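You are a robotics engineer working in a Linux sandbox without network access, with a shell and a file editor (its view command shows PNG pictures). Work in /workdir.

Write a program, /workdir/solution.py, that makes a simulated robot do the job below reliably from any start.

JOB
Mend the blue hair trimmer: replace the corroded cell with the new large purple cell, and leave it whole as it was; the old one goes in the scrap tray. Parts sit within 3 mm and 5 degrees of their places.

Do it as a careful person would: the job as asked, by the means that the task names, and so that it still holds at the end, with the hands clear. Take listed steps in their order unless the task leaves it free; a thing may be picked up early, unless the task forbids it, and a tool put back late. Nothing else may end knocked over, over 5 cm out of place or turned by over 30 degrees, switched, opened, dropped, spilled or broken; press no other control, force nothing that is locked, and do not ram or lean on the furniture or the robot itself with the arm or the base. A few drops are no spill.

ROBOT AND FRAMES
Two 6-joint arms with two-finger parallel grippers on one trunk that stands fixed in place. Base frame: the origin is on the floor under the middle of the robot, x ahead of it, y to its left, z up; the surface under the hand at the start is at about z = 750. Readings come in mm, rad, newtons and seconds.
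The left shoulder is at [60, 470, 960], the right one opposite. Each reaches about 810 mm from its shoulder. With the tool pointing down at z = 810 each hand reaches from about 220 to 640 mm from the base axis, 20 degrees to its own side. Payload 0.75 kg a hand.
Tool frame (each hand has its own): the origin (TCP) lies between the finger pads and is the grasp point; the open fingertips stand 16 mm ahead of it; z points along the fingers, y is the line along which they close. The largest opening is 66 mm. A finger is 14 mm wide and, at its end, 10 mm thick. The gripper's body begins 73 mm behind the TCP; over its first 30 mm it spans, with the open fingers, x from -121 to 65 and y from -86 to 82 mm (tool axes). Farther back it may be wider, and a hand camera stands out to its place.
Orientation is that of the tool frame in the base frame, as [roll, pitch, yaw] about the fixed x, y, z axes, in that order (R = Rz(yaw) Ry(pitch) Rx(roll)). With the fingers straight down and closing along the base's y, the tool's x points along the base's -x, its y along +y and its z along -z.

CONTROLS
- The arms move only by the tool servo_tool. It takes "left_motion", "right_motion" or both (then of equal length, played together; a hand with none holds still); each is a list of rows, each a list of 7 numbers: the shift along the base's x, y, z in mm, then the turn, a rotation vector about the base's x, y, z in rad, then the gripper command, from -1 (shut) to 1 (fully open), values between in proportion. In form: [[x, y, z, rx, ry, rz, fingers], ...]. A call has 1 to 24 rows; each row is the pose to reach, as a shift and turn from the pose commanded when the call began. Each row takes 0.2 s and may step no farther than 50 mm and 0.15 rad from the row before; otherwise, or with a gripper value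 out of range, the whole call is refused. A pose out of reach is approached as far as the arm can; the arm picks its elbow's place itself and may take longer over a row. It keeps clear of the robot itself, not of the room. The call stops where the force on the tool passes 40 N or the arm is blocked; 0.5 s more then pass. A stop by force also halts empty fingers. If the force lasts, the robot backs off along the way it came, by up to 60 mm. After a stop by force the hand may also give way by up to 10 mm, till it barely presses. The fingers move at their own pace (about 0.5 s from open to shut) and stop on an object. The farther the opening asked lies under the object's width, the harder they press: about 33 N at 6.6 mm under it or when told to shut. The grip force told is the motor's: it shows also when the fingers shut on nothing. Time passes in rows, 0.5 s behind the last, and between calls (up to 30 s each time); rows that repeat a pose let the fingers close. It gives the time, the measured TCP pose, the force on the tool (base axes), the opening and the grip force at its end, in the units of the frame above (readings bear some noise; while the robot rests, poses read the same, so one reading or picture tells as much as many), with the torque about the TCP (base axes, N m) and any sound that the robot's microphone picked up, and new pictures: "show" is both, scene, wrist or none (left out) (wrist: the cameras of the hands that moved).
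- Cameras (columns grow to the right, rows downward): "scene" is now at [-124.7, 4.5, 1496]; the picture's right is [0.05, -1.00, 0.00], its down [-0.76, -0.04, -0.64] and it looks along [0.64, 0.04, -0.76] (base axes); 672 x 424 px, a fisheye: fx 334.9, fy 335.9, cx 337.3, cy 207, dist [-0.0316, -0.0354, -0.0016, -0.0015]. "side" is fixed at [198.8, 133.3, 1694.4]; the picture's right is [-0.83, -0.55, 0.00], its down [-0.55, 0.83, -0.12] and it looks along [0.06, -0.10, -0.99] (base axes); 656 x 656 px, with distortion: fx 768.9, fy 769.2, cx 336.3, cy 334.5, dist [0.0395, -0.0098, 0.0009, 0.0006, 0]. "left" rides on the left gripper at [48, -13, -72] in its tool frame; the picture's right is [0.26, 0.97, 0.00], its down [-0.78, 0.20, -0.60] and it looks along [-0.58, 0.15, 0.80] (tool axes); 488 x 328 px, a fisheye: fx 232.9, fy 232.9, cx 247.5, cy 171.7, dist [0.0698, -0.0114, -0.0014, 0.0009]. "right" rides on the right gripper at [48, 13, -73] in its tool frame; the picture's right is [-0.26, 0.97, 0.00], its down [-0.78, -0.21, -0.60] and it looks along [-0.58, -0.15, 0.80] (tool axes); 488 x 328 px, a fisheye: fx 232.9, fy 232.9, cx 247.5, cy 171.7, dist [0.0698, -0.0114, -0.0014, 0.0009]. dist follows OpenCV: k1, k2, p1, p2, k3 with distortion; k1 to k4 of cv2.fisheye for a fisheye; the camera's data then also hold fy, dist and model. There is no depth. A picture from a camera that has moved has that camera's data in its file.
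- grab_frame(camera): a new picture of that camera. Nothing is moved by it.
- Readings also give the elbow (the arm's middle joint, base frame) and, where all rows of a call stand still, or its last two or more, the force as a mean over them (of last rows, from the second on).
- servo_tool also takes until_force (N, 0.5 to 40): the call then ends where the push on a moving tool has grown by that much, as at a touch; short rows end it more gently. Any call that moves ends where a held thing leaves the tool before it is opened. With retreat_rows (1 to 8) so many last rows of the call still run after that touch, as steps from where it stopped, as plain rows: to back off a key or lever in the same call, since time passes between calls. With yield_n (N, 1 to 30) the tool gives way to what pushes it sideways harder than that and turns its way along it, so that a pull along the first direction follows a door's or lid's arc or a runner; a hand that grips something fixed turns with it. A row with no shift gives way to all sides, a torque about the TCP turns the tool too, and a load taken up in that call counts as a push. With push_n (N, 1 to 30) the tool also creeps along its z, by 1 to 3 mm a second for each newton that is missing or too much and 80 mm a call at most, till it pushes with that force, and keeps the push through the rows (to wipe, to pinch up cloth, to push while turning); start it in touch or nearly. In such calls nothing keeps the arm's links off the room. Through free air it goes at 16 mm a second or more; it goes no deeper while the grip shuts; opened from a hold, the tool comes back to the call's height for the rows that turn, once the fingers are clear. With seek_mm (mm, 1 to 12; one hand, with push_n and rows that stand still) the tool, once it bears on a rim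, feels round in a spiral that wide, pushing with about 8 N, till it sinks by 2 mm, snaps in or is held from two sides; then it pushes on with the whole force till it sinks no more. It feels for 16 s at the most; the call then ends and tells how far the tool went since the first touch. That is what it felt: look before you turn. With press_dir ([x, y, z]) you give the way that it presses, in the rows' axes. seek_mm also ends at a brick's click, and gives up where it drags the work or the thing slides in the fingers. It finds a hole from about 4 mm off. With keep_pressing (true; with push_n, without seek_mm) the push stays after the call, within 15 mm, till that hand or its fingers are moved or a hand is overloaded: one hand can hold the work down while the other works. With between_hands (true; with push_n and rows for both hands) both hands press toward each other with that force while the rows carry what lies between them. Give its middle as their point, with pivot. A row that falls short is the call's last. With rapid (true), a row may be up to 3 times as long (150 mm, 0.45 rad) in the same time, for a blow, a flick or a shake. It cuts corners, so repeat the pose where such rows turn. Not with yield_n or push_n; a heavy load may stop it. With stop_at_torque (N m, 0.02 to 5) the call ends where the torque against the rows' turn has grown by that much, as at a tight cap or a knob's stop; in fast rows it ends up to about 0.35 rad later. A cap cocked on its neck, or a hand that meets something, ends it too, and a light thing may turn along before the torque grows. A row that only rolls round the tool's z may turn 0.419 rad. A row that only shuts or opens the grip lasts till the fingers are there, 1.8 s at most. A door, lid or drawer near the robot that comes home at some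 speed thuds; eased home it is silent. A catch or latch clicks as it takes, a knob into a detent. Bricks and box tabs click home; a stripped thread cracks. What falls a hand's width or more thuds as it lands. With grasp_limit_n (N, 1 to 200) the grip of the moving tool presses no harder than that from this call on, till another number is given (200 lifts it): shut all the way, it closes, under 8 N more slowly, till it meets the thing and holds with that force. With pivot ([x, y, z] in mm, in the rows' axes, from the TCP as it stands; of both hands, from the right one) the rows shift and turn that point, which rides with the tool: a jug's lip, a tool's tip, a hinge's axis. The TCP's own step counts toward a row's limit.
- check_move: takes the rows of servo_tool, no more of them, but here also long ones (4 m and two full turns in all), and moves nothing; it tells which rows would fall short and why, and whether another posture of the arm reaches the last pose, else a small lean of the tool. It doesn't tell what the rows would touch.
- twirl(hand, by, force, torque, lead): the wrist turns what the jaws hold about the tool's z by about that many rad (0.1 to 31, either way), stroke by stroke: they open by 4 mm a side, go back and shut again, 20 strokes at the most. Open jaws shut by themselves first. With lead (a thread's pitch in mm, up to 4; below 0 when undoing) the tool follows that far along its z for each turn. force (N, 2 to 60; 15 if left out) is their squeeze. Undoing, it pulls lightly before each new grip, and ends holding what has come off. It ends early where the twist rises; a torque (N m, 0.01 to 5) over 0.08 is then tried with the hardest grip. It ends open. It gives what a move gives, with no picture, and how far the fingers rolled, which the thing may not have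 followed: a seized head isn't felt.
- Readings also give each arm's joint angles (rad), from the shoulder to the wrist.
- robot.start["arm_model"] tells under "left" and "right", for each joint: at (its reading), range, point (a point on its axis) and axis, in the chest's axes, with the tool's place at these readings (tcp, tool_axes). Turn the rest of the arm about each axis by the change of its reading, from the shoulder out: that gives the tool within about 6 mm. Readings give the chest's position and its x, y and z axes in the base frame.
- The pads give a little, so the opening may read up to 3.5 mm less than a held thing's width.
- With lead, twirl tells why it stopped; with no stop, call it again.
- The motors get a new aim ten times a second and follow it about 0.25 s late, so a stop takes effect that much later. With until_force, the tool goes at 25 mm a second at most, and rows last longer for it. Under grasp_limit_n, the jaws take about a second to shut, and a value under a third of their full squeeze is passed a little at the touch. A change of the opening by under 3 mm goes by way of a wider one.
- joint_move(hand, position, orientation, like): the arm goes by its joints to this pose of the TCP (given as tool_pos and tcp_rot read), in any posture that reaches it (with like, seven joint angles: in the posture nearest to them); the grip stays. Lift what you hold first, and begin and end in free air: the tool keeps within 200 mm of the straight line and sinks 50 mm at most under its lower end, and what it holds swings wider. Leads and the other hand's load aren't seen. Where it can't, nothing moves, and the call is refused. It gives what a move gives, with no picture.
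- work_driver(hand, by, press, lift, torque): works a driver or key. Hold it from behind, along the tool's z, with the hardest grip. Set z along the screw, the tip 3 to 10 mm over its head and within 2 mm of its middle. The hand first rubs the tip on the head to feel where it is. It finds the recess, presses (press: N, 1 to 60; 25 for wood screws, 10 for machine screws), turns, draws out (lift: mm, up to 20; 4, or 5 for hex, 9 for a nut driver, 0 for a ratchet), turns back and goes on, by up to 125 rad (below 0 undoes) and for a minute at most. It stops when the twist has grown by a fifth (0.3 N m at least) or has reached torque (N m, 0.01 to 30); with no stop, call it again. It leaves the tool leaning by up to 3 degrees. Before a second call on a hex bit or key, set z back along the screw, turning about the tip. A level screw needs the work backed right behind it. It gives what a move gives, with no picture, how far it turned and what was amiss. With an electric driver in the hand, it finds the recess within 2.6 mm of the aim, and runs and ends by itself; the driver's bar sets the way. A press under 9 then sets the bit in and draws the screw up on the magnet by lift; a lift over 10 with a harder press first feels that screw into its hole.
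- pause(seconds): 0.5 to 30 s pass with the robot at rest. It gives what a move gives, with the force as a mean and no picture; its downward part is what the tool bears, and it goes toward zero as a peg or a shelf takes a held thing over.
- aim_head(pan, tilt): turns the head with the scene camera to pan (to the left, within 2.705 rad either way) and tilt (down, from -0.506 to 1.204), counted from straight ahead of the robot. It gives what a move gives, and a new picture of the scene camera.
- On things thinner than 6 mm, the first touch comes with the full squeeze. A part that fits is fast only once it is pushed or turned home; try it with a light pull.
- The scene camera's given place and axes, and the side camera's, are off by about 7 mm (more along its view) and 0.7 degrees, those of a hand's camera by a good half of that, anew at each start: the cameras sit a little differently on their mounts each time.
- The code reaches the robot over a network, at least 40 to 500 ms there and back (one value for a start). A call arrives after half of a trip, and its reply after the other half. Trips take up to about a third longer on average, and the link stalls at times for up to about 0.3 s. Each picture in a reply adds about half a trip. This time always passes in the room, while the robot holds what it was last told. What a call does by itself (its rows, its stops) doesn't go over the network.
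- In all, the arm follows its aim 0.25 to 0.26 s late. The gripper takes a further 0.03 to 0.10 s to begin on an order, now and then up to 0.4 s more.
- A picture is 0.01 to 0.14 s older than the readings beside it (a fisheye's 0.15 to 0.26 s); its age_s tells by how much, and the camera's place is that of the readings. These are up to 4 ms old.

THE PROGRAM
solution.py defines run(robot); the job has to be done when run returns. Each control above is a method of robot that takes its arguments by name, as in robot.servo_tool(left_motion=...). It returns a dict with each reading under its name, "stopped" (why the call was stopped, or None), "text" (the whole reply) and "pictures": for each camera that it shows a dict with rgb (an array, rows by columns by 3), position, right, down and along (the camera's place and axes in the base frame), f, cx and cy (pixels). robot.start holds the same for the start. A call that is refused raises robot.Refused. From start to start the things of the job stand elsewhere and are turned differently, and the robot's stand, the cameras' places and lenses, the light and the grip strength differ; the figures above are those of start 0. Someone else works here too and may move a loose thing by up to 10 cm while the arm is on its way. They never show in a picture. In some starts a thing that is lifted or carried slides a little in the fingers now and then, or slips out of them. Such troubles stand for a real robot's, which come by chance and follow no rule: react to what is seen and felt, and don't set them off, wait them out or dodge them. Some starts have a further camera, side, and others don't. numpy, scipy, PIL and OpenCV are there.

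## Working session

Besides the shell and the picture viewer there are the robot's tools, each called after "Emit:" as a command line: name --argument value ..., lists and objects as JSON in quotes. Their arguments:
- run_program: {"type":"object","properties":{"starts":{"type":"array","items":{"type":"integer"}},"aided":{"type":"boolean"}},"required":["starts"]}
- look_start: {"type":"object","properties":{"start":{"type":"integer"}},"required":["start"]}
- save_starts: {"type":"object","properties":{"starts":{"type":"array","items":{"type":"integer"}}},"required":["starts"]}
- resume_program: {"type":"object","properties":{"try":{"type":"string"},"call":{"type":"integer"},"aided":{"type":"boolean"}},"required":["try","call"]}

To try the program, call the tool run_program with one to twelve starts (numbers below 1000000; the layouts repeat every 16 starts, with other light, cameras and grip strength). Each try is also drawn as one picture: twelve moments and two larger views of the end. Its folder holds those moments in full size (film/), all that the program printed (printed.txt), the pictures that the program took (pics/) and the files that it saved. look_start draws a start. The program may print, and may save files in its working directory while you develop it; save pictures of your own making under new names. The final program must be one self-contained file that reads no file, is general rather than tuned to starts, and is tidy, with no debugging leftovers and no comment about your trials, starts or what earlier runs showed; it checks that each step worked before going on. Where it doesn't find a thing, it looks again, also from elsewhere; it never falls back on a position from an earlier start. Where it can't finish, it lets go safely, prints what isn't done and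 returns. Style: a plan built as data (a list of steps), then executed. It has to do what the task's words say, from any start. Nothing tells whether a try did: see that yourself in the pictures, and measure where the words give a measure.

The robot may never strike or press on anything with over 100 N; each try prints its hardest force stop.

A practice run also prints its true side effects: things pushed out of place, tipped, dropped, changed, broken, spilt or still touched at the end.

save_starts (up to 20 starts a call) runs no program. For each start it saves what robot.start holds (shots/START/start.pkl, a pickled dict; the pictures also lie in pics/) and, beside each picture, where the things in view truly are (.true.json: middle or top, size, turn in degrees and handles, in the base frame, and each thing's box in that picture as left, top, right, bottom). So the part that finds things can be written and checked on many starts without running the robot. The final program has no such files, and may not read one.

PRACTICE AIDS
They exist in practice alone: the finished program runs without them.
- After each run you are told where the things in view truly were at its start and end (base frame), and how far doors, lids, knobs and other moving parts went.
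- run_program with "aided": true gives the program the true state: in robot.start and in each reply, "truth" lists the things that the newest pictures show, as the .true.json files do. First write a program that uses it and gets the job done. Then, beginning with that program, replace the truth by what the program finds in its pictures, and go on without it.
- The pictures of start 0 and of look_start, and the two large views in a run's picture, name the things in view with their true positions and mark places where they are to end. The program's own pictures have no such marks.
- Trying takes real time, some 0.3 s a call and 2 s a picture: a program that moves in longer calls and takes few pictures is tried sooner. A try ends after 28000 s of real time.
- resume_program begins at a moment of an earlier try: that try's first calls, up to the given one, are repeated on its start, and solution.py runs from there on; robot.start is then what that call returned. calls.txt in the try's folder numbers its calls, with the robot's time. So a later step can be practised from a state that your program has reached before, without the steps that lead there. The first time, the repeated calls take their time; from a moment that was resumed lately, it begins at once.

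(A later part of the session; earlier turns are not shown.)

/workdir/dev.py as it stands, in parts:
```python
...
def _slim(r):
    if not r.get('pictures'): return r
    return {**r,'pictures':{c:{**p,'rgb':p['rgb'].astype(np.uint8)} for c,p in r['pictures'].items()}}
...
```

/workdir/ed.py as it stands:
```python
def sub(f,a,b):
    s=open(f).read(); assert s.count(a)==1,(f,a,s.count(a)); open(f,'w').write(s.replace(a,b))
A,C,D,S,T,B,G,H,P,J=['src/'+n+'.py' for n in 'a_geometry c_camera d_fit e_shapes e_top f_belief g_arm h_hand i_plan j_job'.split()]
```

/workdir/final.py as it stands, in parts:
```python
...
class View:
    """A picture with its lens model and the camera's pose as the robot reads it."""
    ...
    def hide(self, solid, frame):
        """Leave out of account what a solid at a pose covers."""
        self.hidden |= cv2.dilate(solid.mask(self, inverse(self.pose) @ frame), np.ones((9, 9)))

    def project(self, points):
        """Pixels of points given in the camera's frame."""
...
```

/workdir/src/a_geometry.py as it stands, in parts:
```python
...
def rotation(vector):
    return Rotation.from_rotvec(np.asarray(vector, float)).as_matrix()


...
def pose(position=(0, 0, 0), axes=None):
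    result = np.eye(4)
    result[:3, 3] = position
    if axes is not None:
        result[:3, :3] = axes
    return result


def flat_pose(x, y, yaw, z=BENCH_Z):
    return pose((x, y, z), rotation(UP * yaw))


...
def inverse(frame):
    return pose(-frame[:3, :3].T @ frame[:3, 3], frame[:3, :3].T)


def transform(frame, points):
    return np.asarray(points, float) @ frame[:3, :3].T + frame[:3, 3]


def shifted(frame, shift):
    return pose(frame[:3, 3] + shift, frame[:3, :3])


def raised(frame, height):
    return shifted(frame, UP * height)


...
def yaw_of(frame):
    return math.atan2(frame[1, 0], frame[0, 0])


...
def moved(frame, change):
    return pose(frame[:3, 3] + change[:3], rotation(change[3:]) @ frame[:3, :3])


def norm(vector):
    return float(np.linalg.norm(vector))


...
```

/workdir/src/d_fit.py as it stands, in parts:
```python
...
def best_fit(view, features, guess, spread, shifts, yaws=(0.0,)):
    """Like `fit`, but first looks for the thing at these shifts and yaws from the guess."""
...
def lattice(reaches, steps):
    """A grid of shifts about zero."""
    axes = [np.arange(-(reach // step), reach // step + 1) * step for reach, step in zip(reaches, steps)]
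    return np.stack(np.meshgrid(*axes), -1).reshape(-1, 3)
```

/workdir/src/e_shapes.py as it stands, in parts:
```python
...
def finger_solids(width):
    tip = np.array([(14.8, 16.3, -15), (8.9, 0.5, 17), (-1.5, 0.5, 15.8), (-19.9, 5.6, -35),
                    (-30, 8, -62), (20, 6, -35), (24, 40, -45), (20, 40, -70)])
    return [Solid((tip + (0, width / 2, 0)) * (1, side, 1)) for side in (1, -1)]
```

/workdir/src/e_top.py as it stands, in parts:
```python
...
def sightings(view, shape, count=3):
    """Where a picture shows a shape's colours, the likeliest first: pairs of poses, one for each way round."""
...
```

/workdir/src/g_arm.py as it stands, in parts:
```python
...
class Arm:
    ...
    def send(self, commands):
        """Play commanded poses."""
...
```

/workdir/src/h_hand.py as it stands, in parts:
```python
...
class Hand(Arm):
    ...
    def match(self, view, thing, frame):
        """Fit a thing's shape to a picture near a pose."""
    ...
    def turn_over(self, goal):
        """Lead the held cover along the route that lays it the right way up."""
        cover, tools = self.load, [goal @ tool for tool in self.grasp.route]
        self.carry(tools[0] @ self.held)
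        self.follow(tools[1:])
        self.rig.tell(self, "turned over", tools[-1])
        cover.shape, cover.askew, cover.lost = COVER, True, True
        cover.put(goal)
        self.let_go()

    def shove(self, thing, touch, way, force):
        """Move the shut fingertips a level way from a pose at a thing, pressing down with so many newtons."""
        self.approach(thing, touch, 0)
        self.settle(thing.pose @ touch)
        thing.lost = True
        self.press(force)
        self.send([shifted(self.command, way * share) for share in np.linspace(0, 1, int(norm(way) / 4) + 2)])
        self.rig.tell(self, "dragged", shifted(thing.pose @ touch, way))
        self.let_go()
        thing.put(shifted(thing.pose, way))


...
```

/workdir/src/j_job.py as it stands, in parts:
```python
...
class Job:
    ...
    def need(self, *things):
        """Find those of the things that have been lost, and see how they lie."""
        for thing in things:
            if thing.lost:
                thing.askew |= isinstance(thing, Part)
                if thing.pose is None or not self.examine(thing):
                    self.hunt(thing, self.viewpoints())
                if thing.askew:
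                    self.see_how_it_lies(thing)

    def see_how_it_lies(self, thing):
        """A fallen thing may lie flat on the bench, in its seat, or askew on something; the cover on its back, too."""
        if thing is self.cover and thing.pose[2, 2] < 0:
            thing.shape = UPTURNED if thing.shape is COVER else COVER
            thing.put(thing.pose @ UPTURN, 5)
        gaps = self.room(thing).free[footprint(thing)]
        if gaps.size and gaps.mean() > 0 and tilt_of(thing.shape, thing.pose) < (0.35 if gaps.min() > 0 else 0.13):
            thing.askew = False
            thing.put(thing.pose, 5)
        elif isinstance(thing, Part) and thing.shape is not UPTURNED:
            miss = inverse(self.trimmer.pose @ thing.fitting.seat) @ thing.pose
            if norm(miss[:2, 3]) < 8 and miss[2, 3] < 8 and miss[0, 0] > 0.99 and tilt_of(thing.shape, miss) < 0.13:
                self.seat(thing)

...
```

```bash
cd /workdir && cat dev.py g.sh; cat devsol.py; cat header.txt
```

```text
import glob,pickle,sys,os,traceback,time
for _f in sorted(glob.glob('/workdir/src/*.py')): exec(compile(open(_f).read(),_f,'exec'),globals())
job_run=run
np.set_printoptions(precision=1,suppress=True,linewidth=190)
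def _slim(r):
    if not r.get('pictures'): return r
    return {**r,'pictures':{c:{**p,'rgb':p['rgb'].astype(np.uint8)} for c,p in r['pictures'].items()}}
class Proxy:
    def __init__(s,r): s._r=r; s.start=r.start; s.Refused=r.Refused; s.log=[]; s.last=r.start
    def __getattr__(s,n):
        def f(**k):
            r=getattr(s._r,n)(**k); s.log.append((n,k,r))
            if 't' in r: s.last=r
            if r.get('heard') or r.get('stopped') or 'out of reach' in r['text']:
                print(f'[{len(s.log)}] !! t={r.get("t")}',[x for x in r['text'].split('\n') if not x.startswith(('left_','right_','t:','chest','head')) and 'joints allow' not in x])
            return r
        return f
    def truth(s,name):
        for r in [l[2] for l in s.log[::-1]]+[s.start]:
            for t in r.get('truth') or []:
                if t['name']==name and 'centre' in t: return t
def tell(rig,arm,tag='',target=None):
    r=rig.reply; n=len(rig.robot.log)
    if tag=='plan':
        g=target.grasp; print(f"[{n}] plan {arm.side[0]} cost {target.cost:.1f} grasp {g.frame[:3,3]} axis {g.frame[:3,2]*10} roll {g.roll} goal {target.goal[:3,3]} {np.degrees(yaw_of(target.goal)):.0f}"); return
    e=difference(target,arm.pose); T=getattr(rig,'frame',None)
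    ax=rotation(UP*(yaw_of(target)+math.pi))
    print(f"[{n}] {tag} {arm.side[0]} t={r['t']} e={e[:3]@ax} {np.degrees(e[3:])@ax} F={np.array(arm.reading('force'))@ax} w={arm.width} m={arm.margin(arm.pose):.2f}")
Rig.tell=tell
def harness(fn):
    def run(robot):
        px=Proxy(robot); old=sys.stdout; sys.stdout=open('out.txt','w',buffering=1); err=None; t0=time.time()
        try: fn(px)
        except Exception: err=traceback.format_exc(); print(err)
        print('END calls',len(px.log),'t',px.last['t'],'real',round(time.time()-t0),'cpu',round(time.process_time()))
        sys.stdout=old
        pickle.dump((px.start,px.log),open('log.pkl','wb')); pickle.dump(NOTES,open('notes.pkl','wb'))
        L=open('out.txt').read().split('\n')
        print('\n'.join(f'{k}'+(f' x{n}' if n>1 else '') for k,g in itertools.groupby(l[:110] for l in L if l.startswith(('Trouble','Done','Not done','END'))) for n in [len(list(g))]))
        if err: print(err[-700:])
    return run
def overlay(v,feats,seen,s=2,im=None,gamma=0.6):
    if im is None: im=cv2.resize((255*(v.rgb/255)**gamma).astype(np.uint8),None,fx=s,fy=s,interpolation=cv2.INTER_CUBIC)
    P,N,T=edge_points(v,feats,seen)
    if len(P)==0: return im
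    px=v.project(transform(seen,P)); o,w=match_edges(v,px,N,T,2.5)
    for p,oo,ww in zip(px,o,w):
        q=np.round(((p+.5)*s-.5)).astype(int); im[max(q[1],0):q[1]+2,max(q[0],0):q[0]+2]=(0,255,0) if ww>.2 and abs(oo)<1.2 else (255,0,0)
    return im
NOTES=[]
def shape_name(t): return 'closed' if t.shape is CLOSED else 'loaded' if t.shape is LOADED else 'empty' if t.shape is EMPTY else t.name.split()[0]
def _note(rig,arm,view,thing,res):
    seen,share,count=res[:3]; nm=shape_name(thing)
    n=len(rig.robot.log); f=view.pose@seen
    if thing is arm.load:
        d=difference(np.eye(4),inverse(arm.held)@arm.mount@seen); print(f'[{n}] held {arm.side[0]} {nm} {share:.2f}/{count} d={d[:3]} {np.degrees(d[3:])} w={arm.width}')
    else:
        d=difference(np.eye(4),inverse(thing.pose)@f); print(f'[{n}] see {arm.side[0]} {nm} {share:.2f}/{count} at {f[:3,3]} {np.degrees(yaw_of(f)):.1f} d={d[:3]} {np.degrees(d[3:])} err={arm.offset} {np.degrees(rotation_vector(arm.turn))}')
    os.makedirs('ov',exist_ok=True); cv2.imwrite(f'ov/{n:03d}_{nm}.jpg',overlay(view,thing.shape.edges,seen)[...,::-1])
    NOTES.append(dict(n=n,hand=arm.side,name=nm,seen=seen,share=share,count=count,mount=arm.mount,vp=view.pose,hidden=np.packbits(view.hidden>0),held=thing is arm.load,prior=thing.pose))
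Rig.note=_note
_attempt=Job.attempt
def attempt(job,step):
    robot=job.rig.robot; job.rig.robot=None; n=len(robot.log)
    shp=job.trimmer.shape; job.trimmer.shape=shape_name(job.trimmer)
    pickle.dump(job,open(f'ck_{step.__name__}.pkl','wb')); job.rig.robot=robot; job.trimmer.shape=shp
    print(f'STEP {step.__name__} log {n} t {job.rig.reply["t"]}')
    return _attempt(job,step)
Job.attempt=attempt
def resume(px,path,stepname):
    job=pickle.load(open(f'/workdir/runs/{path}/ck_{stepname}.pkl','rb')); job.rig.robot=px; job.rig.reply={**job.rig.reply,**px.start}
    job.trimmer.shape={'closed':CLOSED,'loaded':LOADED,'empty':EMPTY}[job.trimmer.shape]
    names=[s.__name__ for _,s in PLAN]
    for name,step in PLAN[names.index(stepname):]:
        if not job.attempt(step): job.attempt(Job.clear_hands); print('Not done',name); return
    print('Done')
def commands_at(path,n):
    start,log=pickle.load(open(f'/workdir/runs/{path}/log.pkl','rb'))
    P=lambda r,s: pose(r[s+'_tool_pos'],Rotation.from_euler('xyz',r[s+'_tcp_rot']).as_matrix())
    c={s:P(start,s) for s in ('left','right')}; op={}
    for name,k,r in log[:n]:
        for s in c:
            if name=='servo_tool' and s+'_motion' in k: c[s]=moved(c[s],np.array(k[s+'_motion'][-1][:6])); op[s]=(k[s+'_motion'][-1][6]+1)*33
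            if name=='joint_move' and k['hand']==s: c[s]=pose(k['position'],Rotation.from_euler('xyz',k['orientation']).as_matrix())
            if r.get('stopped'): c[s]=P(r,s)
    return c,op
def truth_line(px,tag,names=('purple','shell','cover')):
    r=px.grab_frame(camera='scene')
    print('Done',tag,[(t['name'][6:12],t['centre'],t.get('yaw'),t.get('tilt')) for t in r.get('truth',[]) if any(k in t['name'] for k in names) and 'centre' in t])
def tru(px,name):
    t=px.truth(name)
    return f"{[int(v) for v in t['centre']]} y{t.get('yaw')} t{t.get('tilt')}" if t else '?'
def drop(hand,way):
    w=hand.width; g=lambda o: float(np.clip(2*o/66-1,-1,1))
    rows=[[*map(float,way*k),0,0,0,g(o)] for k,o in ((1,0),(2,w+10),(3,w+10),(3,w+10),(3,w+10))]
    r=hand.rig.call('servo_tool',**{hand.side+'_motion':rows}); hand.command=shifted(hand.command,way*3)
    if r['stopped']: hand.command=hand.read_pose
    load,hand.load=hand.load,None; hand.send([hand.command]*4); hand.load=load
def recover(job,step):
    for attempt in range(ATTEMPTS):
        try: job.clear_hands(); step(); return True
        except (Failure,job.rig.robot.Refused) as f: print(f'Trouble: {f}')
    return False
def flips():
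    out=[]
    for end in (1,-1):
        for lean in (0.55,0.4):
            g=overturning_grasp(end,lean); out.append(g._replace(route=g.route[:23]))
    return out
def drill_cover(px,count=8,flip=(3,)):
    rng=np.random.default_rng(int(abs(px.start['left_tool_pos'][0]*1000))+SEED)
    job=Job(px); cover=job.cover; job.attempt(Job.survey); job.attempt(Job.take_cover_off)
    edge=2.5*ndimage.distance_transform_edt(job.bare)
    for i in range(count):
        for _ in range(100):
            off=flat_pose(rng.uniform(-60,60),rng.uniform(-50,50),rng.uniform(-0.4,0.4),0); a=rng.uniform(0,6.28); way=np.array([math.cos(a),math.sin(a),0])*12
            if at_points(edge,(job.trimmer.pose@off)[:3,3]+3*way)>70: break
        try:
            job.need(job.trimmer); goal=job.trimmer.pose@off
            if i in flip and not cover.seated:
                sp=[(c+(max(70-at_points(edge,p[:3,3]),0)),p) for c,p in job.spots(cover,cover.pose)[::3]]
                tr=job.pick_up_for(cover,flips(),sp); tr.hand.put_down(tr.goal)
            else:
                if i%2==0:
                    side=rng.choice((1,-1)); way=way*0.1
                    if at_points(edge,transform(job.trimmer.pose,(0,side*70,0)))<25: side=-side
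                    goal=job.trimmer.pose@pose((rng.uniform(-45,60),side*rng.uniform(16,24),-22))@turned(pose(),(-side*rng.uniform(0.45,0.7),0,0),(0,0,19))
                if cover.seated: job.pull_off(cover); hand=job.right
                else: hand=job.pick_up_for(cover,COVER_GRASPS,[(0,raised(goal,45*(i%2==0)))]).hand
                if i%2==0: hand.carry(raised(goal,70))
                hand.carry(raised(shifted(goal,-way*2.5),CARRY_HEIGHT)); drop(hand,way)
        except Failure as f: print('Trouble: drill',f)
        n=len(px.log); print(f'DROP {i} [{n}] off {off[:2,3]} -> {tru(px,"blue trimmer cover")} shell {tru(px,"large trimmer shell")}')
        ok=recover(job,lambda:job.lay_aside(cover))
        print(f'{"Done" if ok else "Not done"} {i} calls {len(px.log)-n} {tru(px,"blue trimmer cover")} seated {cover.seated}')
        if not ok: break
SEED=0
_tell=Rig.tell
def tell2(rig,arm,tag='',target=None):
    if tag=='plan':
        g=target.grasp; kind='over' if len(g.route) else 'wide'
        print(f"[{len(rig.robot.log)}] plan {arm.side[0]} {kind} cost {target.cost:.1f} at {transform(g.frame,FINGERTIPS)} axis {g.frame[:3,2]*10} roll {g.roll} open {g.opening} goal {target.goal[:2,3]} {np.degrees(yaw_of(target.goal)):.0f}")
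    else: _tell(rig,arm,tag,target)
Rig.tell=tell2
_study=Hand.study
def study(hand,thing):
    ok=_study(hand,thing); print(f'[{len(hand.rig.robot.log)}] STUDY {ok} {transform(thing.pose,thing.shape.middle)} rpy {np.degrees(Rotation.from_matrix(thing.pose[:3,:3]).as_euler("xyz"))} true {tru(hand.rig.robot,"blue trimmer cover")}'); return ok
Hand.study=study
#!/bin/bash
grep -E "DROP|STUDY|plan|Trouble|Done|Not done|at grasp|gripped|reach|dragged|turned over|held|Error" runs/$1/out.txt | sed -n "/^DROP $2/,/one $3/p" | sed 's/ axis/ ax/; s/Trouble: /T:/; s/ (the readings.*//' | grep -v '!! .*stopped' | cut -c1-${4:-150}
import sys; sys.path.insert(0,'/workdir')
import dev
run=dev.harness(dev.job_run)
"""Replace the corroded cell of the blue hair trimmer with the new purple one.

The head camera tells roughly where things lie. The hands' cameras then fit edge models to them, which
also corrects the arms' readings. The job is the list PLAN at the end of this file.
"""
```

```bash
cd /workdir && cat > /tmp/e1.py <<'EOF'
from ed import *
sub(J,'''                thing.askew |= isinstance(thing, Part)
                if thing.pose''','''                thing.askew |= isinstance(thing, Part)
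                if thing.shape is UPTURNED:
                    thing.shape = COVER
                if thing.pose''')
sub(J,'''            thing.shape = UPTURNED if thing.shape is COVER else COVER
''','''            thing.shape = UPTURNED
''')
sub(H,'''        self.send([shifted(self.command, way * share) for share in np.linspace(0, 1, int(norm(way) / 4) + 2)])
''','''        end = self.pose[:3, 3] + way
        for _ in range(2):
            rest = (end - self.pose[:3, 3]) * (1, 1, 0)
            self.send([shifted(self.command, rest * share) for share in np.linspace(0, 1, int(norm(rest) / 4) + 2)])
''')
sub(H,'''        cover.shape, cover.askew, cover.lost = COVER, True, True
''','''        cover.askew = cover.lost = True
''')
EOF
PYTHONPATH=/workdir python /tmp/e1.py; cat src/a_geometry.py | sed -n 1,178p; cat build.py
```

```text
import itertools
import math
from collections import namedtuple

import cv2
import numpy as np
from scipy import linalg, ndimage, optimize
from scipy.interpolate import CubicSpline
from scipy.spatial.transform import Rotation

# ---------------------------------------------------------------- geometry

BENCH_Z = 750.0
UP = np.array([0.0, 0.0, 1.0])
TOOL_DOWN = np.diag([-1.0, 1.0, -1.0])
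FINGERTIPS = np.array([3.7, 0.0, 16.4])


class Failure(Exception):
    """A step can't be done."""


class Hindered(Failure):
    """An arm didn't get to where it was sent."""


def rotation(vector):
    return Rotation.from_rotvec(np.asarray(vector, float)).as_matrix()


def rotation_vector(matrix):
    return Rotation.from_matrix(matrix).as_rotvec()


def wrap(angle):
    return (angle + math.pi) % (2 * math.pi) - math.pi


def pose(position=(0, 0, 0), axes=None):
    result = np.eye(4)
    result[:3, 3] = position
    if axes is not None:
        result[:3, :3] = axes
    return result


def flat_pose(x, y, yaw, z=BENCH_Z):
    return pose((x, y, z), rotation(UP * yaw))


def tool_pose(position, heading, lean=0.0):
    """Fingers down, camera looking toward `heading`; a positive lean moves the wrist that way."""
    return pose(position, rotation(UP * heading) @ rotation((0, lean, 0)) @ TOOL_DOWN)


def fingertips_at(position, heading, lean):
    """Like `tool_pose`, for the fingers' ends instead of the grasp point."""
    return tool_pose(position, heading, lean) @ pose(-FINGERTIPS)


def inverse(frame):
    return pose(-frame[:3, :3].T @ frame[:3, 3], frame[:3, :3].T)


def transform(frame, points):
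    return np.asarray(points, float) @ frame[:3, :3].T + frame[:3, 3]


def shifted(frame, shift):
    return pose(frame[:3, 3] + shift, frame[:3, :3])


def raised(frame, height):
    return shifted(frame, UP * height)


def backed(tool, distance):
    return tool @ pose((0, 0, -distance))


def drawn_up(tool, distance):
    """A tool pose moved upward, square to the line along which the fingers close."""
    return shifted(tool, distance * unit(UP - tool[2, 1] * tool[:3, 1]))


def turned(frame, turn, point):
    """A pose turned by a rotation vector about a point."""
    return pose(point, rotation(turn)) @ pose(np.negative(point)) @ frame


def yaw_of(frame):
    return math.atan2(frame[1, 0], frame[0, 0])


def difference(start, end):
    """Shift and rotation vector that lead from one pose to the other, in the outer frame."""
    return np.r_[end[:3, 3] - start[:3, 3], rotation_vector(end[:3, :3] @ start[:3, :3].T)]


def moved(frame, change):
    return pose(frame[:3, 3] + change[:3], rotation(change[3:]) @ frame[:3, :3])


def norm(vector):
    return float(np.linalg.norm(vector))


def unit(vectors):
    return vectors / (np.linalg.norm(vectors, axis=-1, keepdims=True) + 1e-12)


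def apart(first, second):
    """Level distance and turn about the vertical between two poses."""
    return norm(second[:2, 3] - first[:2, 3]), abs(wrap(yaw_of(second) - yaw_of(first)))


def level_paths(start, end):
    """The two straight paths between tool poses that turn about the vertical: the short way round first."""
    short = wrap(yaw_of(end) - yaw_of(start))
    for turn in (short, short - math.copysign(2 * math.pi, short)):
        rest = difference(pose(start[:3, 3], rotation(UP * turn) @ start[:3, :3]), end)
        count = math.ceil(max(norm(rest[:3]) / 18, (abs(turn) + norm(rest[3:])) / 0.08, 1))
        yield [moved(pose(start[:3, 3], rotation(UP * turn * share) @ start[:3, :3]), rest * share)
               for share in np.arange(1, count + 1) / count]


class Kinematics:
    """Closed-form model of one arm: base yaw, shoulder, elbow, forearm roll, wrist, tool roll."""

    HAND_CORNERS = np.array([(2, 66, -69), (2, -66, -69), (45, 0, -68), (-108, 0, -88), (-2, 35, -23), (-2, -35, -23)])
    TRUNK_EDGE = np.array([206, 839])  # the hand has to stay ahead of this x or above this z

    def __init__(self, start, hand):
        model = start["arm_model"][hand]
        points = np.array(model["point"]) + start["chest position"]
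        tcp = np.array(model["tcp"]) + start["chest position"]
        self.shoulder = points[1]
        self.upper = norm(points[3] - points[1])
        self.fore = norm(points[5] - points[3])
        self.hand = norm(tcp - points[5])

    def forward(self, q):
        turn = rotation(UP * q[0])
        upper = turn @ rotation((0, q[1], 0))
        fore = upper @ rotation((0, q[2], 0))
        axes = fore @ Rotation.from_euler("ZYZ", q[3:]).as_matrix()
        return pose(self.shoulder + self.upper * upper[:, 2] + self.fore * fore[:, 2]
                    + self.hand * axes[:, 2], axes)

    def joints(self, frame):
        x, y, z = frame[:3, 3] - self.hand * frame[:3, 2] - self.shoulder
        cosine = (x * x + y * y + z * z - self.upper ** 2 - self.fore ** 2) / (2 * self.upper * self.fore)
        if abs(cosine) >= 1:
            raise Failure("a pose is out of reach")
        elbow = math.acos(cosine)
        shoulder = math.atan2(math.hypot(x, y), z) - math.atan2(
            self.fore * math.sin(elbow), self.upper + self.fore * cosine)
        yaw = math.atan2(y, x)
        cy, sy, cp, sp = math.cos(yaw), math.sin(yaw), math.cos(shoulder + elbow), math.sin(shoulder + elbow)
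        wrist = np.array([[cy * cp, sy * cp, -sp], [-sy, cy, 0], [cy * sp, sy * sp, cp]]) @ frame[:3, :3]
        return np.array([yaw, shoulder, elbow, math.atan2(wrist[1, 2], wrist[0, 2]),
                         math.atan2(math.hypot(wrist[0, 2], wrist[1, 2]), wrist[2, 2]),
                         math.atan2(wrist[2, 1], -wrist[2, 0])])

    def torques(self, q, force):
        """Joint torques (N m) with which the tool exerts a force (N)."""
        here = self.forward(q)[:3, 3]
        return np.array([(self.forward(q + 1e-4 * axis)[:3, 3] - here) @ force for axis in np.eye(6)]) * 10

    def margin(self, frame):
        """How far (rad, or 100 mm) a pose keeps from the arm's limits and the trunk; below 0 it is unusable."""
        slack = self.upper + self.fore - 4 - norm(frame[:3, 3] - self.hand * frame[:3, 2] - self.shoulder)
        if slack < -3:
            return -1.0
        q = self.joints(frame)
        gap = (transform(frame, self.HAND_CORNERS)[:, ::2] - self.TRUNK_EDGE).max(1).min()
        return min(slack / 100, gap / 100, 1.38 - q[1], 2.6 - q[2], 1.9 - abs(q[3]), q[4] - 0.25, 2.12 - q[4],
                   2.97 - abs(q[5]))
import glob,re
src=''.join(open(f).read() for f in sorted(glob.glob('/workdir/src/*.py')))
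src=re.sub(r'\n    def (note|tell)\(self, \*details\):\n        pass\n','',src)
src=''.join(l for l in src.splitlines(True) if not re.search(r'rig\.(note|tell)\(',l))
head=open('/workdir/header.txt').read()
open('/workdir/final.py','w').write(head+src)
print(len((head+src).splitlines()),'lines; longest',max(map(len,src.splitlines())))
```

```bash
cd /workdir && ls runs | tail -12; bash g.sh 034_start10 6 6 170 | head -70
```

```text
031_start47
032_start1
032_start15
032_start2
033_start1
033_start10
033_start15
033_start7
034_start1
034_start10
034_start15
034_start7
DROP 6 [562] off [-45.4  34.2] -> [349, -64, 773] y-116.0 t18 shell [371, -8, 764] y-90.0 t0
[576] STUDY True [326.1 -80.5 763.4] rpy [-163.1    7.1 -114.8] true [349, -64, 773] y-116.0 t18
[576] plan l wide cost 7.7 at [-12.   0.  16.] ax [ 2.5 -0.  -9.7] roll 0 open 66.0 goal [439.2 114.5] -85
[591] at grasp l t=1027.2 e=[ 0.4 -0.5 -0.2] [-0.1  0.1  0. ] F=[-0.5  0.5  0.7] w=66.2 m=0.32
[592] gripped l t=1028.7 e=[ 0.2  0.  -0.7] [-0.1  0.1  0.2] F=[ 0.4 -0.5  4.1] w=45.0 m=0.32
[594] held l cover 0.97/110 d=[ 0.4 -0.   0.8] [ 0.1 -0.4 -0.2] w=45.0
[596] held l cover 1.00/111 d=[-0.2 -0.2 -0.4] [0.  0.1 0. ] w=45.0
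[608] plan l over cost 5.8 at [-42.   0.  16.] ax [ 5.2 -0.  -8.5] roll 0.0 open 66.0 goal [442.2 220.9] 56
[621] at grasp l t=1065.9 e=[-0.  -1.   3.7] [0.3 0.1 0.6] F=[-0.3 -1.3 -0.8] w=65.8 m=0.28
T:the fingers don't get round the cover
[626] plan l wide cost 1.8 at [12.  0. 16.] ax [ 2.5 -0.  -9.7] roll 0 open 66.0 goal [438.9  94.4] -83
[639] at grasp l t=1094.5 e=[-0.5  0.3  0.1] [0.2 0.1 0.5] F=[ 0.1  1.6 11.4] w=65.8 m=0.43
[640] gripped l t=1096.0 e=[-2.6  1.3  0.1] [-0.1  0.4  0.2] F=[-1.3  0.8  5.3] w=44.7 m=0.43
[642] held l cover 1.00/128 d=[-1.4 -0.9  0.2] [-1.8 -0.2  0.9] w=44.7
[644] held l cover 1.00/129 d=[-0.1 -0.1 -0. ] [-0.4 -0.  -0. ] w=44.7
[654] plan l over cost 7.0 at [-42.   0.  16.] ax [ 3.9 -0.  -9.2] roll 0.0 open 66.0 goal [463.2 181. ] -103
[668] at grasp l t=1129.4 e=[0.1 0.2 2.1] [0.3 0.1 0. ] F=[0.3 0.3 2.4] w=66.0 m=0.33
[669] gripped l t=1130.9 e=[0.  0.2 2.2] [ 0.   0.1 -0.4] F=[0.7 1.2 0. ] w=44.1 m=0.33
[671] held l cover 0.99/86 d=[-0.4 -0.2 -1.8] [-0.8  0.9  0.2] w=44.1
[676] turned over l t=1155.5 e=[ 8.2  5.7 12.2] [ 2.6 -0.1 -1.8] F=[3.2 5.6 4.6] w=43.8 m=0.46
[688] STUDY True [456.3 142.7 761.7] rpy [ 172.    -1.3 -104.8] true [485, 159, 760] y-107.0 t180
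[688] plan l over cost 7.4 at [-42.   0.  16.] ax [ 5.2 -0.  -8.5] roll 0.0 open 66.0 goal [469.3 186.5] 45
T:stopped in row 4 (left hand): the force on the tool passed its limit at 41 N
[695] plan l wide cost 2.7 at [12.  0. 16.] ax [-2.5  0.  -9.7] roll 0 open 66.0 goal [459.8 241.6] -95
[709] at grasp l t=1216.8 e=[-0.   0.5 -0.6] [ 0.1 -0.1 -0.2] F=[ 3.6  5.1 -2. ] w=66.0 m=0.27
[710] gripped l t=1218.3 e=[-0.2  0.4 -0.5] [ 0.1 -0.1 -0.2] F=[3.7 6.8 0.5] w=44.6 m=0.27
[712] held l cover 1.00/128 d=[-0.6 -0.4  0.4] [-0.6 -0.1 -0. ] w=44.6
[714] held l cover 1.00/129 d=[-0.2 -0.1  0.2] [-0.3 -0.  -0. ] w=44.6
[724] plan l over cost 3.7 at [68.  0. 16.] ax [-3.9  0.  -9.2] roll 0.0 open 66.0 goal [457.6 129.5] 76
[738] at grasp l t=1251.3 e=[ 0.3 -0.   0.7] [-0.2  0.1  0.1] F=[-3.7 -5.7  0.9] w=65.5 m=0.20
[739] gripped l t=1252.8 e=[ 0.6 -0.2  0.5] [-0.2  0.   0.2] F=[-2.  -1.   1.7] w=41.2 m=0.20
[741] held l cover 1.00/91 d=[-0.5  0.2 -0.5] [-0.   0.3 -0.4] w=41.2
[745] turned over l t=1269.2 e=[13.2 -4.4 -0.3] [ 0.6 -0.2 -2.1] F=[ 6.   7.1 -4.9] w=40.5 m=0.39
[757] STUDY True [450.9 121.6 748.8] rpy [ 0.7  0.5 74.3] true [493, 138, 760] y73.0 t0
Done 6 calls 195 [493, 138, 760] y73.0 t0 seated False
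```

```bash
cd /workdir && grep -n -E "^\[(56[0-9]|57[0-9])\]" runs/034_start10/out.txt | cut -c1-200; ls runs/034_start10/ov | grep -E "^5[67]"; cat src/d_fit.py; cat mont.py
```

```text
207:[576] see l cover 0.96/107 at [327.  -65.  784.3] -114.6 d=[ 0.2 -0.8 -0.6] [-3.3 -0.3 -0.1] err=[-9.1 -6.2  0.1] [-4.4  4.6  7.2]
208:[576] STUDY True [326.1 -80.5 763.4] rpy [-163.1    7.1 -114.8] true [349, -64, 773] y-116.0 t18
209:[576] plan l wide cost 7.7 at [-12.   0.  16.] axis [ 2.5 -0.  -9.7] roll 0 open 66.0 goal [439.2 114.5] -85
210:[578] see l cover 0.94/85 at [353.2 -67.2 755. ] -113.4 d=[-5.2 14.9  3. ] [0.6 0.7 1.2] err=[-9.4 -6.  -0.3] [-4.6  4.2  7. ]
576_cover.jpg
578_cover.jpg


# ---------------------------------------------------------------- fitting shapes to pictures

def densify(line, spacing=1.0):
    along = np.r_[0, np.cumsum(np.linalg.norm(np.diff(line[:, :3], axis=0), axis=1))]
    places = np.linspace(0, along[-1], int(along[-1] / spacing) + 2)
    return np.stack([np.interp(places, along, column) for column in line.T], 1)


class Solid:
    """A convex part. Its outline is an edge, across which the colour changes by `tint` going in."""

    def __init__(self, points, tint=None, behind=()):
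        self.points, self.tint, self.behind = np.asarray(points, float), tint, behind

    def curve(self, seen):
        rays = unit(transform(seen, self.points))
        axis = unit(unit(rays.min(0) + rays.max(0)) + unit(rays.mean(0)))
        side = unit(np.cross(axis, (0.3, 0.9, -0.3)))
        flat = rays @ np.stack([side, np.cross(axis, side)], 1) / np.maximum(rays @ axis, 0.02)[:, None]
        order = cv2.convexHull(flat.astype(np.float32), returnPoints=False)[:, 0]
        points = densify(self.points[np.r_[order, order[0]]])
        return points, np.ones(len(points), bool)

    def mask(self, view, seen):
        image = np.zeros(view.rgb.shape[:2], np.uint8)
        pixels = view.project(transform(seen, self.curve(seen)[0]))
        return cv2.fillPoly(image, [np.round(pixels).astype(np.int32)], 1)


class Seam:
    """A line on a surface; seen from outside, the colour to its right differs by `tint`."""

    def __init__(self, points, normals, tint, behind=()):
        line = densify(np.hstack([points, np.broadcast_to(normals, np.shape(points))]))
        self.points, self.normals, self.tint, self.behind = line[:, :3], unit(line[:, 3:]), tint, behind

    def curve(self, seen):
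        toward_camera = unit(inverse(seen)[:3, 3] - self.points)
        return self.points, (toward_camera * self.normals).sum(1) > 0.25


def edge_points(view, features, seen):
    """Points about 4 pixels apart on the visible edges: 3-D places, image normals, tints."""
    height, width = view.hidden.shape
    found = []
    for feature in features:
        points, visible = feature.curve(seen)
        pixels = view.project(transform(seen, points))
        steps = np.gradient(pixels, axis=0)
        along = np.cumsum(np.linalg.norm(steps, axis=1))
        visible = visible & (np.diff(along // 4, prepend=0) > 0)
        blocked = view.hidden
        for solid in feature.behind:
            blocked = blocked | cv2.dilate(solid.mask(view, seen), np.ones((3, 3)))
        column, row = np.round(pixels).astype(int).T
        visible &= (column > 2) & (column < width - 3) & (row > 2) & (row < height - 3)
        visible[visible] = blocked[row[visible], column[visible]] == 0
        normals = unit(steps[visible]) @ np.array([[0, 1], [-1, 0]])
        tints = np.tile(feature.tint if feature.tint is not None else (0, 0, 0), (visible.sum(), 1))
        found.append(np.hstack([points[visible], normals, tints]))
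    found = np.vstack(found)
    return found[:, :3], found[:, 3:5], found[:, 5:]


def match_edges(view, pixels, normals, tints, reach):
    """How far along each normal the best edge lies, and how much it counts (0 to 1)."""
    offsets = np.arange(-reach - 1.5, reach + 1.51, 0.5)
    tangents = normals[:, ::-1] * (1, -1)
    lines = pixels[:, None] + offsets[None, :, None] * normals[:, None]
    colours = sum(view.sample(view.tone, lines + side * tangents[:, None]) for side in (-1.3, 0, 1.3)) / 3
    change = colours[:, 4:] - colours[:, :-4]
    offsets = offsets[2:-2]
    strength = np.where(tints.any(1)[:, None], np.einsum("nkc,nc->nk", change, tints),
                        np.linalg.norm(change, axis=2) / 1.7)
    before, middle, after = strength[:, :-2], strength[:, 1:-1], strength[:, 2:]
    peaks = (middle > before) & (middle >= after) & (middle > 0)
    merit = peaks * np.sqrt(np.abs(middle)) * np.exp(-0.5 * (offsets[1:-1] / (0.7 * reach)) ** 2)
    rows, best = np.arange(len(pixels)), merit.argmax(1)
    before, middle, after = before[rows, best], middle[rows, best], after[rows, best]
    fraction = 0.5 * (before - after) / np.minimum(before - 2 * middle + after, -1e-6)
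    weights = peaks[rows, best] * np.clip((middle - 0.25) / 0.9, 0, 1)
    return offsets[1:-1][best] + 0.5 * np.clip(fraction, -1, 1), weights


Fit = namedtuple("Fit", "seen share count information")


def fit(view, features, guess, spread):
    """Refine a thing's pose in the camera's frame.

    `spread` is how uncertain the guess is: three shifts and three turns in the thing's own axes.
    Gives the pose, the share and number of its edges that were found, and what they tell of it.
    """
    seen = guess
    stiffness = np.diag(1 / np.asarray(spread, float) ** 2)
    for reach in (7, 5, 4, 3, 3, 2.5):
        points, normals, tints = edge_points(view, features, seen)
        if len(points) < 10:
            return Fit(guess, 0.0, 0, None)
        pixels = view.project(transform(seen, points))
        offsets, weights = match_edges(view, pixels, normals, tints, reach)
        slopes = np.stack([((view.project(transform(seen, points + 0.1 * axis)) - pixels) * normals).sum(1)
                           for axis in np.eye(3)], 1) / 0.1
        jacobian = np.hstack([slopes, np.cross(points, slopes)])
        pull = difference(np.eye(4), inverse(seen) @ guess)
        step = np.zeros(6)
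        for scale in np.array([0.6, 0.4, 0.3, 0.25, 0.25]) * reach:
            misses = offsets - jacobian @ step
            trust = weights / (1 + (misses / scale) ** 2) ** 2 / max(1.0, scale) ** 2
            step = np.linalg.solve(jacobian.T * trust @ jacobian + stiffness,
                                   jacobian.T * trust @ offsets + stiffness @ pull)
        seen = seen @ moved(np.eye(4), step)
    good = (weights > 0.2) & (np.abs(offsets - jacobian @ step) < 1.2)
    return Fit(seen, good.sum() / max(len(good), 40), int(good.sum()), jacobian.T * trust @ jacobian)


def best_fit(view, features, guess, spread, shifts, yaws=(0.0,)):
    """Like `fit`, but first looks for the thing at these shifts and yaws from the guess."""
    points, normals, tints = edge_points(view, features, guess)
    tinted = np.flatnonzero(tints.any(1))
    if len(tinted) < 12:
        return Fit(guess, 0.0, 0, None)
    chosen = tinted[::max(1, len(tinted) // 60)]
    points, normals, tints = points[chosen], normals[chosen], tints[chosen]
    contrast = []
    for yaw in yaws:
        pixels = view.project(transform(guess, points @ rotation(UP * yaw).T + shifts[:, None]))
        change = view.sample(view.tone, pixels + 3 * normals) - view.sample(view.tone, pixels - 3 * normals)
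        contrast.append(np.clip((change * tints).sum(2), -1, 2).mean(1))
    contrast = np.array(contrast)
    best = Fit(guess, 0.0, 0, None)
    for nudge in (None, None, None, (0, 0, 5), (0, 0, -5), (0, 2, 0), (0, -2, 0)):
        if nudge is None:
            turn, place = np.unravel_index(contrast.argmax(), contrast.shape)
            contrast[:, np.linalg.norm(shifts - shifts[place], axis=1) < 4] = -9
            start = pose(shifts[place], rotation(UP * yaws[turn]))
        else:
            so_far = inverse(guess) @ best.seen
            start = pose(so_far[:3, 3] + nudge, rotation(UP * yaw_of(so_far)))
        best = max(best, fit(view, features, guess @ start, spread), key=lambda result: result.share)
        if best.share > 0.88 or (nudge and best.share < 0.4):
            break
    return best


def lattice(reaches, steps):
    """A grid of shifts about zero."""
    axes = [np.arange(-(reach // step), reach // step + 1) * step for reach, step in zip(reaches, steps)]
    return np.stack(np.meshgrid(*axes), -1).reshape(-1, 3)
import sys,cv2,numpy as np,glob,os
def mont(fs,out,cols=3,scale=1.0):
    ims=[]
    for f in fs:
        im=cv2.imread(f); im=cv2.resize(im,None,fx=scale,fy=scale,interpolation=cv2.INTER_CUBIC if scale>1 else cv2.INTER_AREA)
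        cv2.putText(im,'/'.join(f.split('/')[-3::2]),(5,16),0,0.5,(0,255,0),1); ims.append(im)
    H=max(i.shape[0] for i in ims); W=max(i.shape[1] for i in ims)
    ims=[cv2.copyMakeBorder(i,0,H-i.shape[0],0,W-i.shape[1],0) for i in ims]
    while len(ims)%cols: ims.append(ims[0]*0)
    cv2.imwrite(out,np.vstack([np.hstack(ims[i:i+cols]) for i in range(0,len(ims),cols)]))
if __name__=='__main__': mont(sys.argv[3:],'v/m.png',int(sys.argv[1]),float(sys.argv[2]))
```

```bash
cd /workdir && python mont.py 2 0.75 runs/034_start10/ov/576_cover.jpg runs/034_start10/ov/578_cover.jpg
```

```text
(no output)
```

View /workdir/v/m.png

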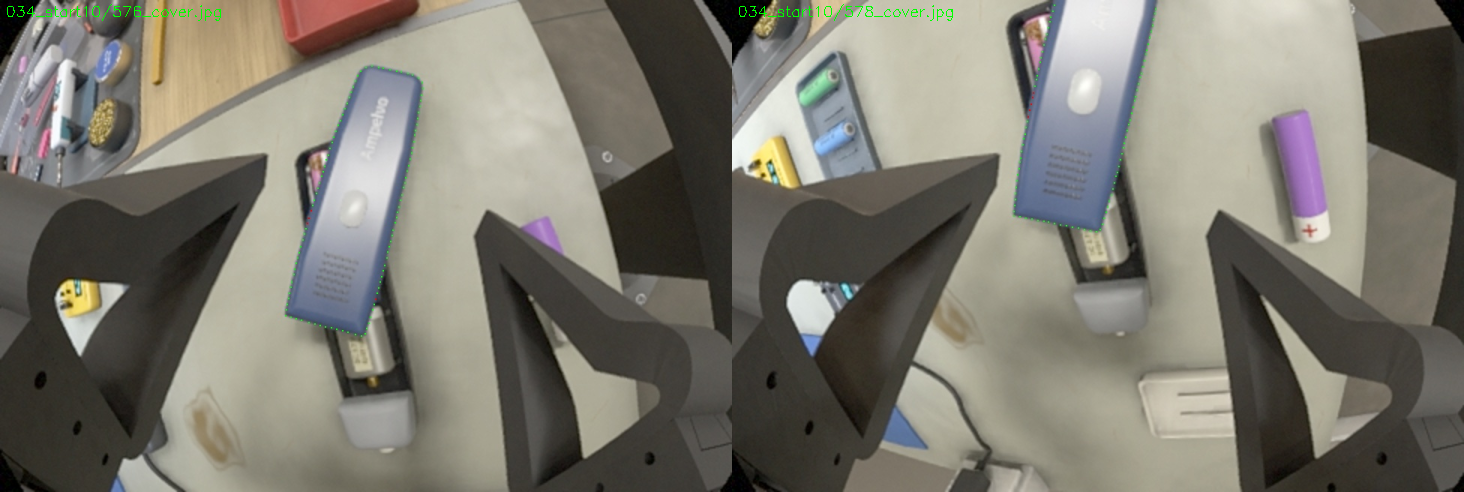

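```bash
cd /workdir && grep -h STUDY runs/03[234]_*/out.txt | wc -l; grep STUDY runs/03[234]_*/out.txt | sed 's/runs\///; s/out.txt://; s/STUDY//; s/true \[.*\] y/y/' | awk '{print}' | cut -c1-120 | grep -E "t1[0-9][0-9]"; python mont.py 2 0.75 runs/034_start10/ov/688_cover.jpg $(ls runs/034_start15/ov/867_cover.jpg)
```

```text
93
032_start1/[362]  True [530.6  40.4 753.5] rpy [179.    5.7 -93.8] y-95.0 t180
033_start1/[255]  True [ 438.3 -337.8  748.2] rpy [ 173.4   -2.4 -123.7] y-122.0 t180
033_start1/[458]  True [524.7 287.1 756. ] rpy [ 172.8    0.6 -110.6] y-111.0 t180
033_start15/[220]  True [290.   95.1 759. ] rpy [-175.5    2.4 -101.1] y-100.0 t180
033_start15/[360]  True [299.3 117.8 754.8] rpy [-176.4    0.6  -99.7] y-99.0 t180
033_start7/[120]  True [415.5 -14.5 750.3] rpy [ 176.9    0.5 -135.7] y-138.0 t180
033_start7/[322]  True [455.6 251.7 755.4] rpy [-175.7    1.7   44.5] y44.0 t180
033_start7/[414]  True [476.2  18.3 754.6] rpy [-179.2    4.3  -99.3] y-104.0 t180
033_start7/[552]  True [ 382.2 -234.3  751.2] rpy [ 176.    -3.3 -115.9] y-117.0 t180
033_start7/[707]  True [447.7 268.7 758.2] rpy [ 175.    -1.6 -113.7] y-115.0 t180
034_start1/[360]  True [526.5 252.2 761. ] rpy [174.1   1.3 -74.3] y-75.0 t180
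034_start10/[332]  True [ 442.  -262.4  758.1] rpy [-171.8    0.7  -92.6] y-93.0 t180
034_start10/[688]  True [456.3 142.7 761.7] rpy [ 172.    -1.3 -104.8] y-107.0 t180
034_start15/[315]  True [ 441.  -258.7  759.7] rpy [178.6   3.2 -87.3] y-87.0 t180
034_start15/[405]  True [ 443.8 -193.2  760.1] rpy [-171.9   -0.5  -84.5] y-84.0 t180
034_start15/[752]  True [ 390.8 -196.6  758.5] rpy [177.3   3.3 -96. ] y-96.0 t180
034_start15/[817]  True [400.1  19.  758.8] rpy [174.4   2.8 -67.2] y-68.0 t180
034_start15/[867]  True [400.9  20.1 764.4] rpy [173.4   2.1 -66.1] y-68.0 t180
034_start7/[129]  True [275.  116.2 753.8] rpy [-175.9    3.9 -147.3] y-148.0 t180
034_start7/[361]  True [ 428.9 -277.7  756.8] rpy [-171.8    3.3  -91.5] y-92.0 t180
034_start7/[461]  True [279.8  81.7 760.9] rpy [-177.5    1.8 -120.6] y-121.0 t180
034_start7/[796]  True [683.8 154.3 680.9] rpy [79.  44.9 78.3] y163.0 t180
```

View /workdir/v/m.png

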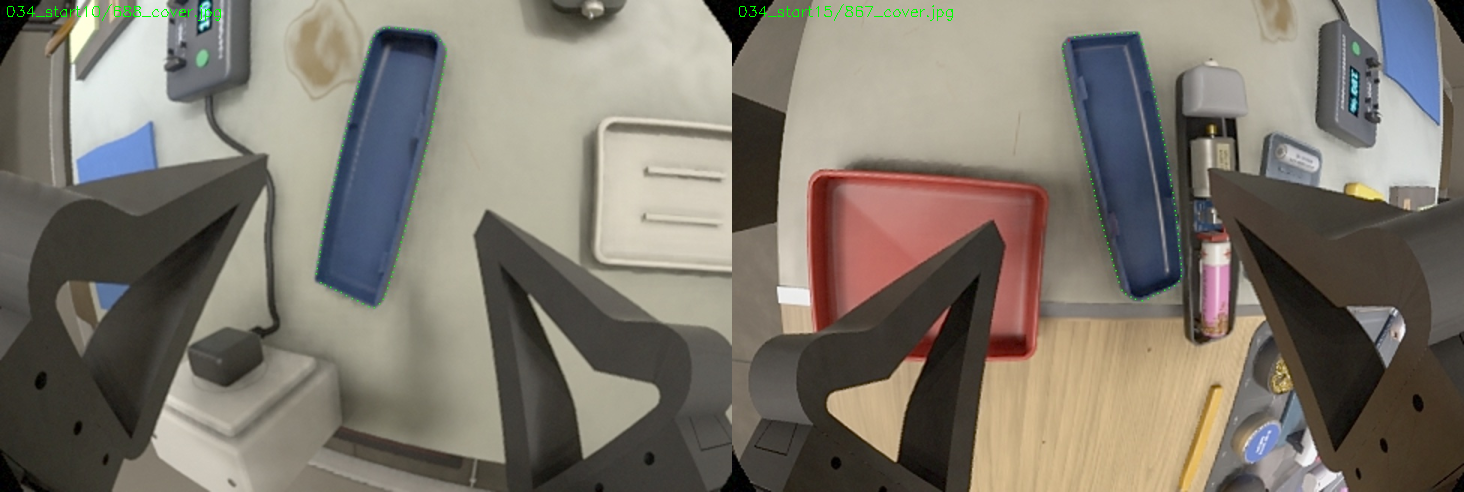

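```bash
cd /workdir && grep -l fallen_pose *.py /tmp/*.py; cat src/c_camera.py; cat $(grep -l fallen_pose t*.py | tail -1) | head -60
```

```text
/tmp/e2.py


# ---------------------------------------------------------------- cameras

class View:
    """A picture with its lens model and the camera's pose as the robot reads it."""

    def __init__(self, picture):
        self.rgb = picture["rgb"].astype(np.float32)
        self.tone = np.sqrt(self.rgb + 4)
        axes = np.array([picture["right"], picture["down"], picture["along"]], float).T
        self.pose = pose(picture["position"], Rotation.from_matrix(axes).as_matrix())
        self.focal = np.array([picture["f"], picture.get("fy", picture["f"])], float)
        self.centre = np.array([picture["cx"], picture["cy"]], float)
        self.dist = np.r_[np.array(picture.get("dist", ()), float), np.zeros(5)][:5]
        self.fisheye = picture.get("model") == "fisheye"
        self.hidden = np.zeros(self.rgb.shape[:2], np.uint8)

    def hide(self, solid, frame):
        """Leave out of account what a solid at a pose covers."""
        self.hidden |= cv2.dilate(solid.mask(self, inverse(self.pose) @ frame), np.ones((9, 9)))

    def project(self, points):
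        """Pixels of points given in the camera's frame."""
        x, y, z = np.moveaxis(points, -1, 0)
        k = self.dist
        if self.fisheye:
            radius = np.hypot(x, y) + 1e-9
            angle = np.minimum(np.arctan2(radius, z), 1.45)
            a = angle * angle
            scale = angle * (1 + a * (k[0] + a * (k[1] + a * (k[2] + a * k[3])))) / radius
            u, v = x * scale, y * scale
        else:
            x, y = x / np.maximum(z, 1), y / np.maximum(z, 1)
            a = np.minimum(x * x + y * y, 1.5)
            scale = 1 + a * (k[0] + a * (k[1] + a * k[4]))
            u = x * scale + 2 * k[2] * x * y + k[3] * (a + 2 * x * x)
            v = y * scale + k[2] * (a + 2 * y * y) + 2 * k[3] * x * y
        return np.stack([u, v], -1) * self.focal + self.centre

    def sample(self, image, pixels, outside=0):
        """Values of an image at a 2-D array of pixel positions."""
        return cv2.remap(image, pixels.astype(np.float32), None, cv2.INTER_LINEAR,
                         borderMode=cv2.BORDER_CONSTANT, borderValue=(outside,) * 3)
```

```bash
cd /workdir && cat > t30.py <<'EOF'
from dev import *
import re
out=[]
for d in sorted(glob.glob('runs/03[234]_*')):
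    if not os.path.exists(d+'/log.pkl'): continue
    start,log=pickle.load(open(d+'/log.pkl','rb')); notes={x['n']:x for x in pickle.load(open(d+'/notes.pkl','rb'))}
    for l in open(d+'/out.txt'):
        m=re.match(r'\[(\d+)\] STUDY (\w+) .* true \[(.*)\] y(\S+) t(\d+)',l)
        if not m: continue
        n=int(m[1]); nt=notes.get(n)
        if nt is None: continue
        side=nt['hand']; P=lambda r: pose(r[side+'_tool_pos'],Rotation.from_euler('xyz',r[side+'_tcp_rot']).as_matrix())
        def read(i):
            while side+'_tool_pos' not in log[i][2]: i-=1
            return log[i][2]
        idx=[n-1]; i=n-1
        while len(idx)<3 and log[i-1][0]=='servo_tool' and log[i-2][0]=='grab_frame': i-=2; idx.insert(0,i)
        tp=nt['vp']@inverse(nt['mount']); rd=P(read(n-1)); off=tp[:3,3]-rd[:3,3]; turn=tp[:3,:3]@rd[:3,:3].T
        vs=[]
        for i in idx:
            r=read(i); rd=P(r); tp=pose(rd[:3,3]+off,turn@rd[:3,:3]); pic=log[i][2]['pictures'][side]
            vs.append((_slim({'pictures':{'a':pic}})['pictures']['a'] if False else {**pic,'rgb':pic['rgb'].astype(np.uint8)},tp,nt['mount'],r[side+'_width']))
        out.append(dict(tag=f'{d[5:]}:{n}',views=vs,centre=[int(v) for v in m[3].split(',')],yaw=float(m[4]),tilt=int(m[5]),prior=nt['prior']))
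    del log
pickle.dump(out,open('studies.pkl','wb')); print(len(out),[len(o['views']) for o in out])
EOF
python t30.py
```

```text
93 [2, 2, 1, 2, 2, 1, 2, 2, 2, 2, 2, 2, 3, 2, 2, 3, 2, 3, 3, 3, 3, 3, 2, 3, 2, 3, 3, 2, 3, 3, 3, 3, 3, 1, 3, 3, 3, 3, 3, 3, 3, 3, 3, 3, 2, 3, 3, 3, 3, 3, 2, 3, 3, 3, 3, 3, 3, 3, 3, 3, 3, 2, 2, 3, 3, 3, 3, 3, 3, 3, 3, 2, 3, 3, 2, 3, 2, 3, 3, 3, 3, 3, 3, 3, 3, 3, 3, 3, 3, 2, 3, 3, 1]
```

```bash
cd /workdir && cat > t31.py <<'EOF'
from dev import *
import multiprocessing as mp
cv2.setNumThreads(1)
D=pickle.load(open('studies.pkl','rb'))
def views_of(o):
    vs=[]
    for pic,tp,mount,w in o['views']:
        v=View(pic); v.pose=tp@mount
        for f in finger_solids(w): v.hide(f,tp)
        vs.append(v)
    return vs
def hyps(views,shape,guess):
    hull, blues, raws = COVER.hull[::2] - COVER.middle, [], []
    for view in views:
        ratio = np.log((view.rgb[..., 2] + 8) / (view.rgb[..., 0] + 8))
        blue = np.clip((ratio - np.median(ratio[view.hidden > 0]) - 0.3) / 0.15, -1, 1); raws.append(blue)
        blues.append(cv2.morphologyEx(cv2.medianBlur(blue, 3), cv2.MORPH_CLOSE, np.ones((13, 13))) * (view.hidden == 0))
    scale = np.array([1, 1, 1, 0.01, 0.01, 0.01])
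    def mismatch(change, start):
        total = 0.0
        for view, blue in zip(views, blues):
            pixels = view.project(transform(inverse(view.pose) @ moved(start, change * scale), hull))
            mask = cv2.fillConvexPoly(np.zeros_like(view.hidden), cv2.convexHull(np.int32(pixels + 0.5)), 1)
            total -= cv2.mean(blue, mask)[0] * cv2.countNonZero(mask)
        return total
    results = []
    for yaw, roll in itertools.product((0, math.pi), np.radians(range(0, 360, 45))):
        start = raised(guess, 10) @ pose(COVER.middle, rotation(UP * yaw) @ rotation((roll, 0, 0)))
        change = optimize.minimize(mismatch, np.zeros(6), (start,), "Nelder-Mead", options=dict(
            initial_simplex=12 * np.eye(7, 6), xatol=0.5, fatol=20, maxfev=400)).x
        frame = moved(start, change * scale) @ pose(-COVER.middle)
        fits = [best_fit(view, shape.edges, inverse(view.pose) @ frame, (5, 5, 5, 0.15, 0.06, 0.05),
                         lattice((4, 4, 4), (2, 2, 2))) for view in views]
        results.append([(f.seen,f.share,f.count) for f in fits])
    return results
def one(o):
    vs=views_of(o); c=np.array(o['centre'][:2],float); pm=transform(o['prior'],COVER.middle)[:2]
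    s=[f for f,_ in sightings(vs[0],COVER) if norm(transform(f,COVER.middle)[:2]-pm)<40]
    g=s[0] if s else flat_pose(*o['prior'][:2,3],yaw_of(o['prior']),COVER.rest_z)
    return hyps(vs,COVER,g)
if __name__=='__main__':
    t=time.time()
    with mp.Pool(2) as p: R=p.map(one,D)
    pickle.dump(R,open('studies_h.pkl','wb')); print(time.time()-t)
EOF
timeout 560 python t31.py
```

```text
546.7616653442383
```

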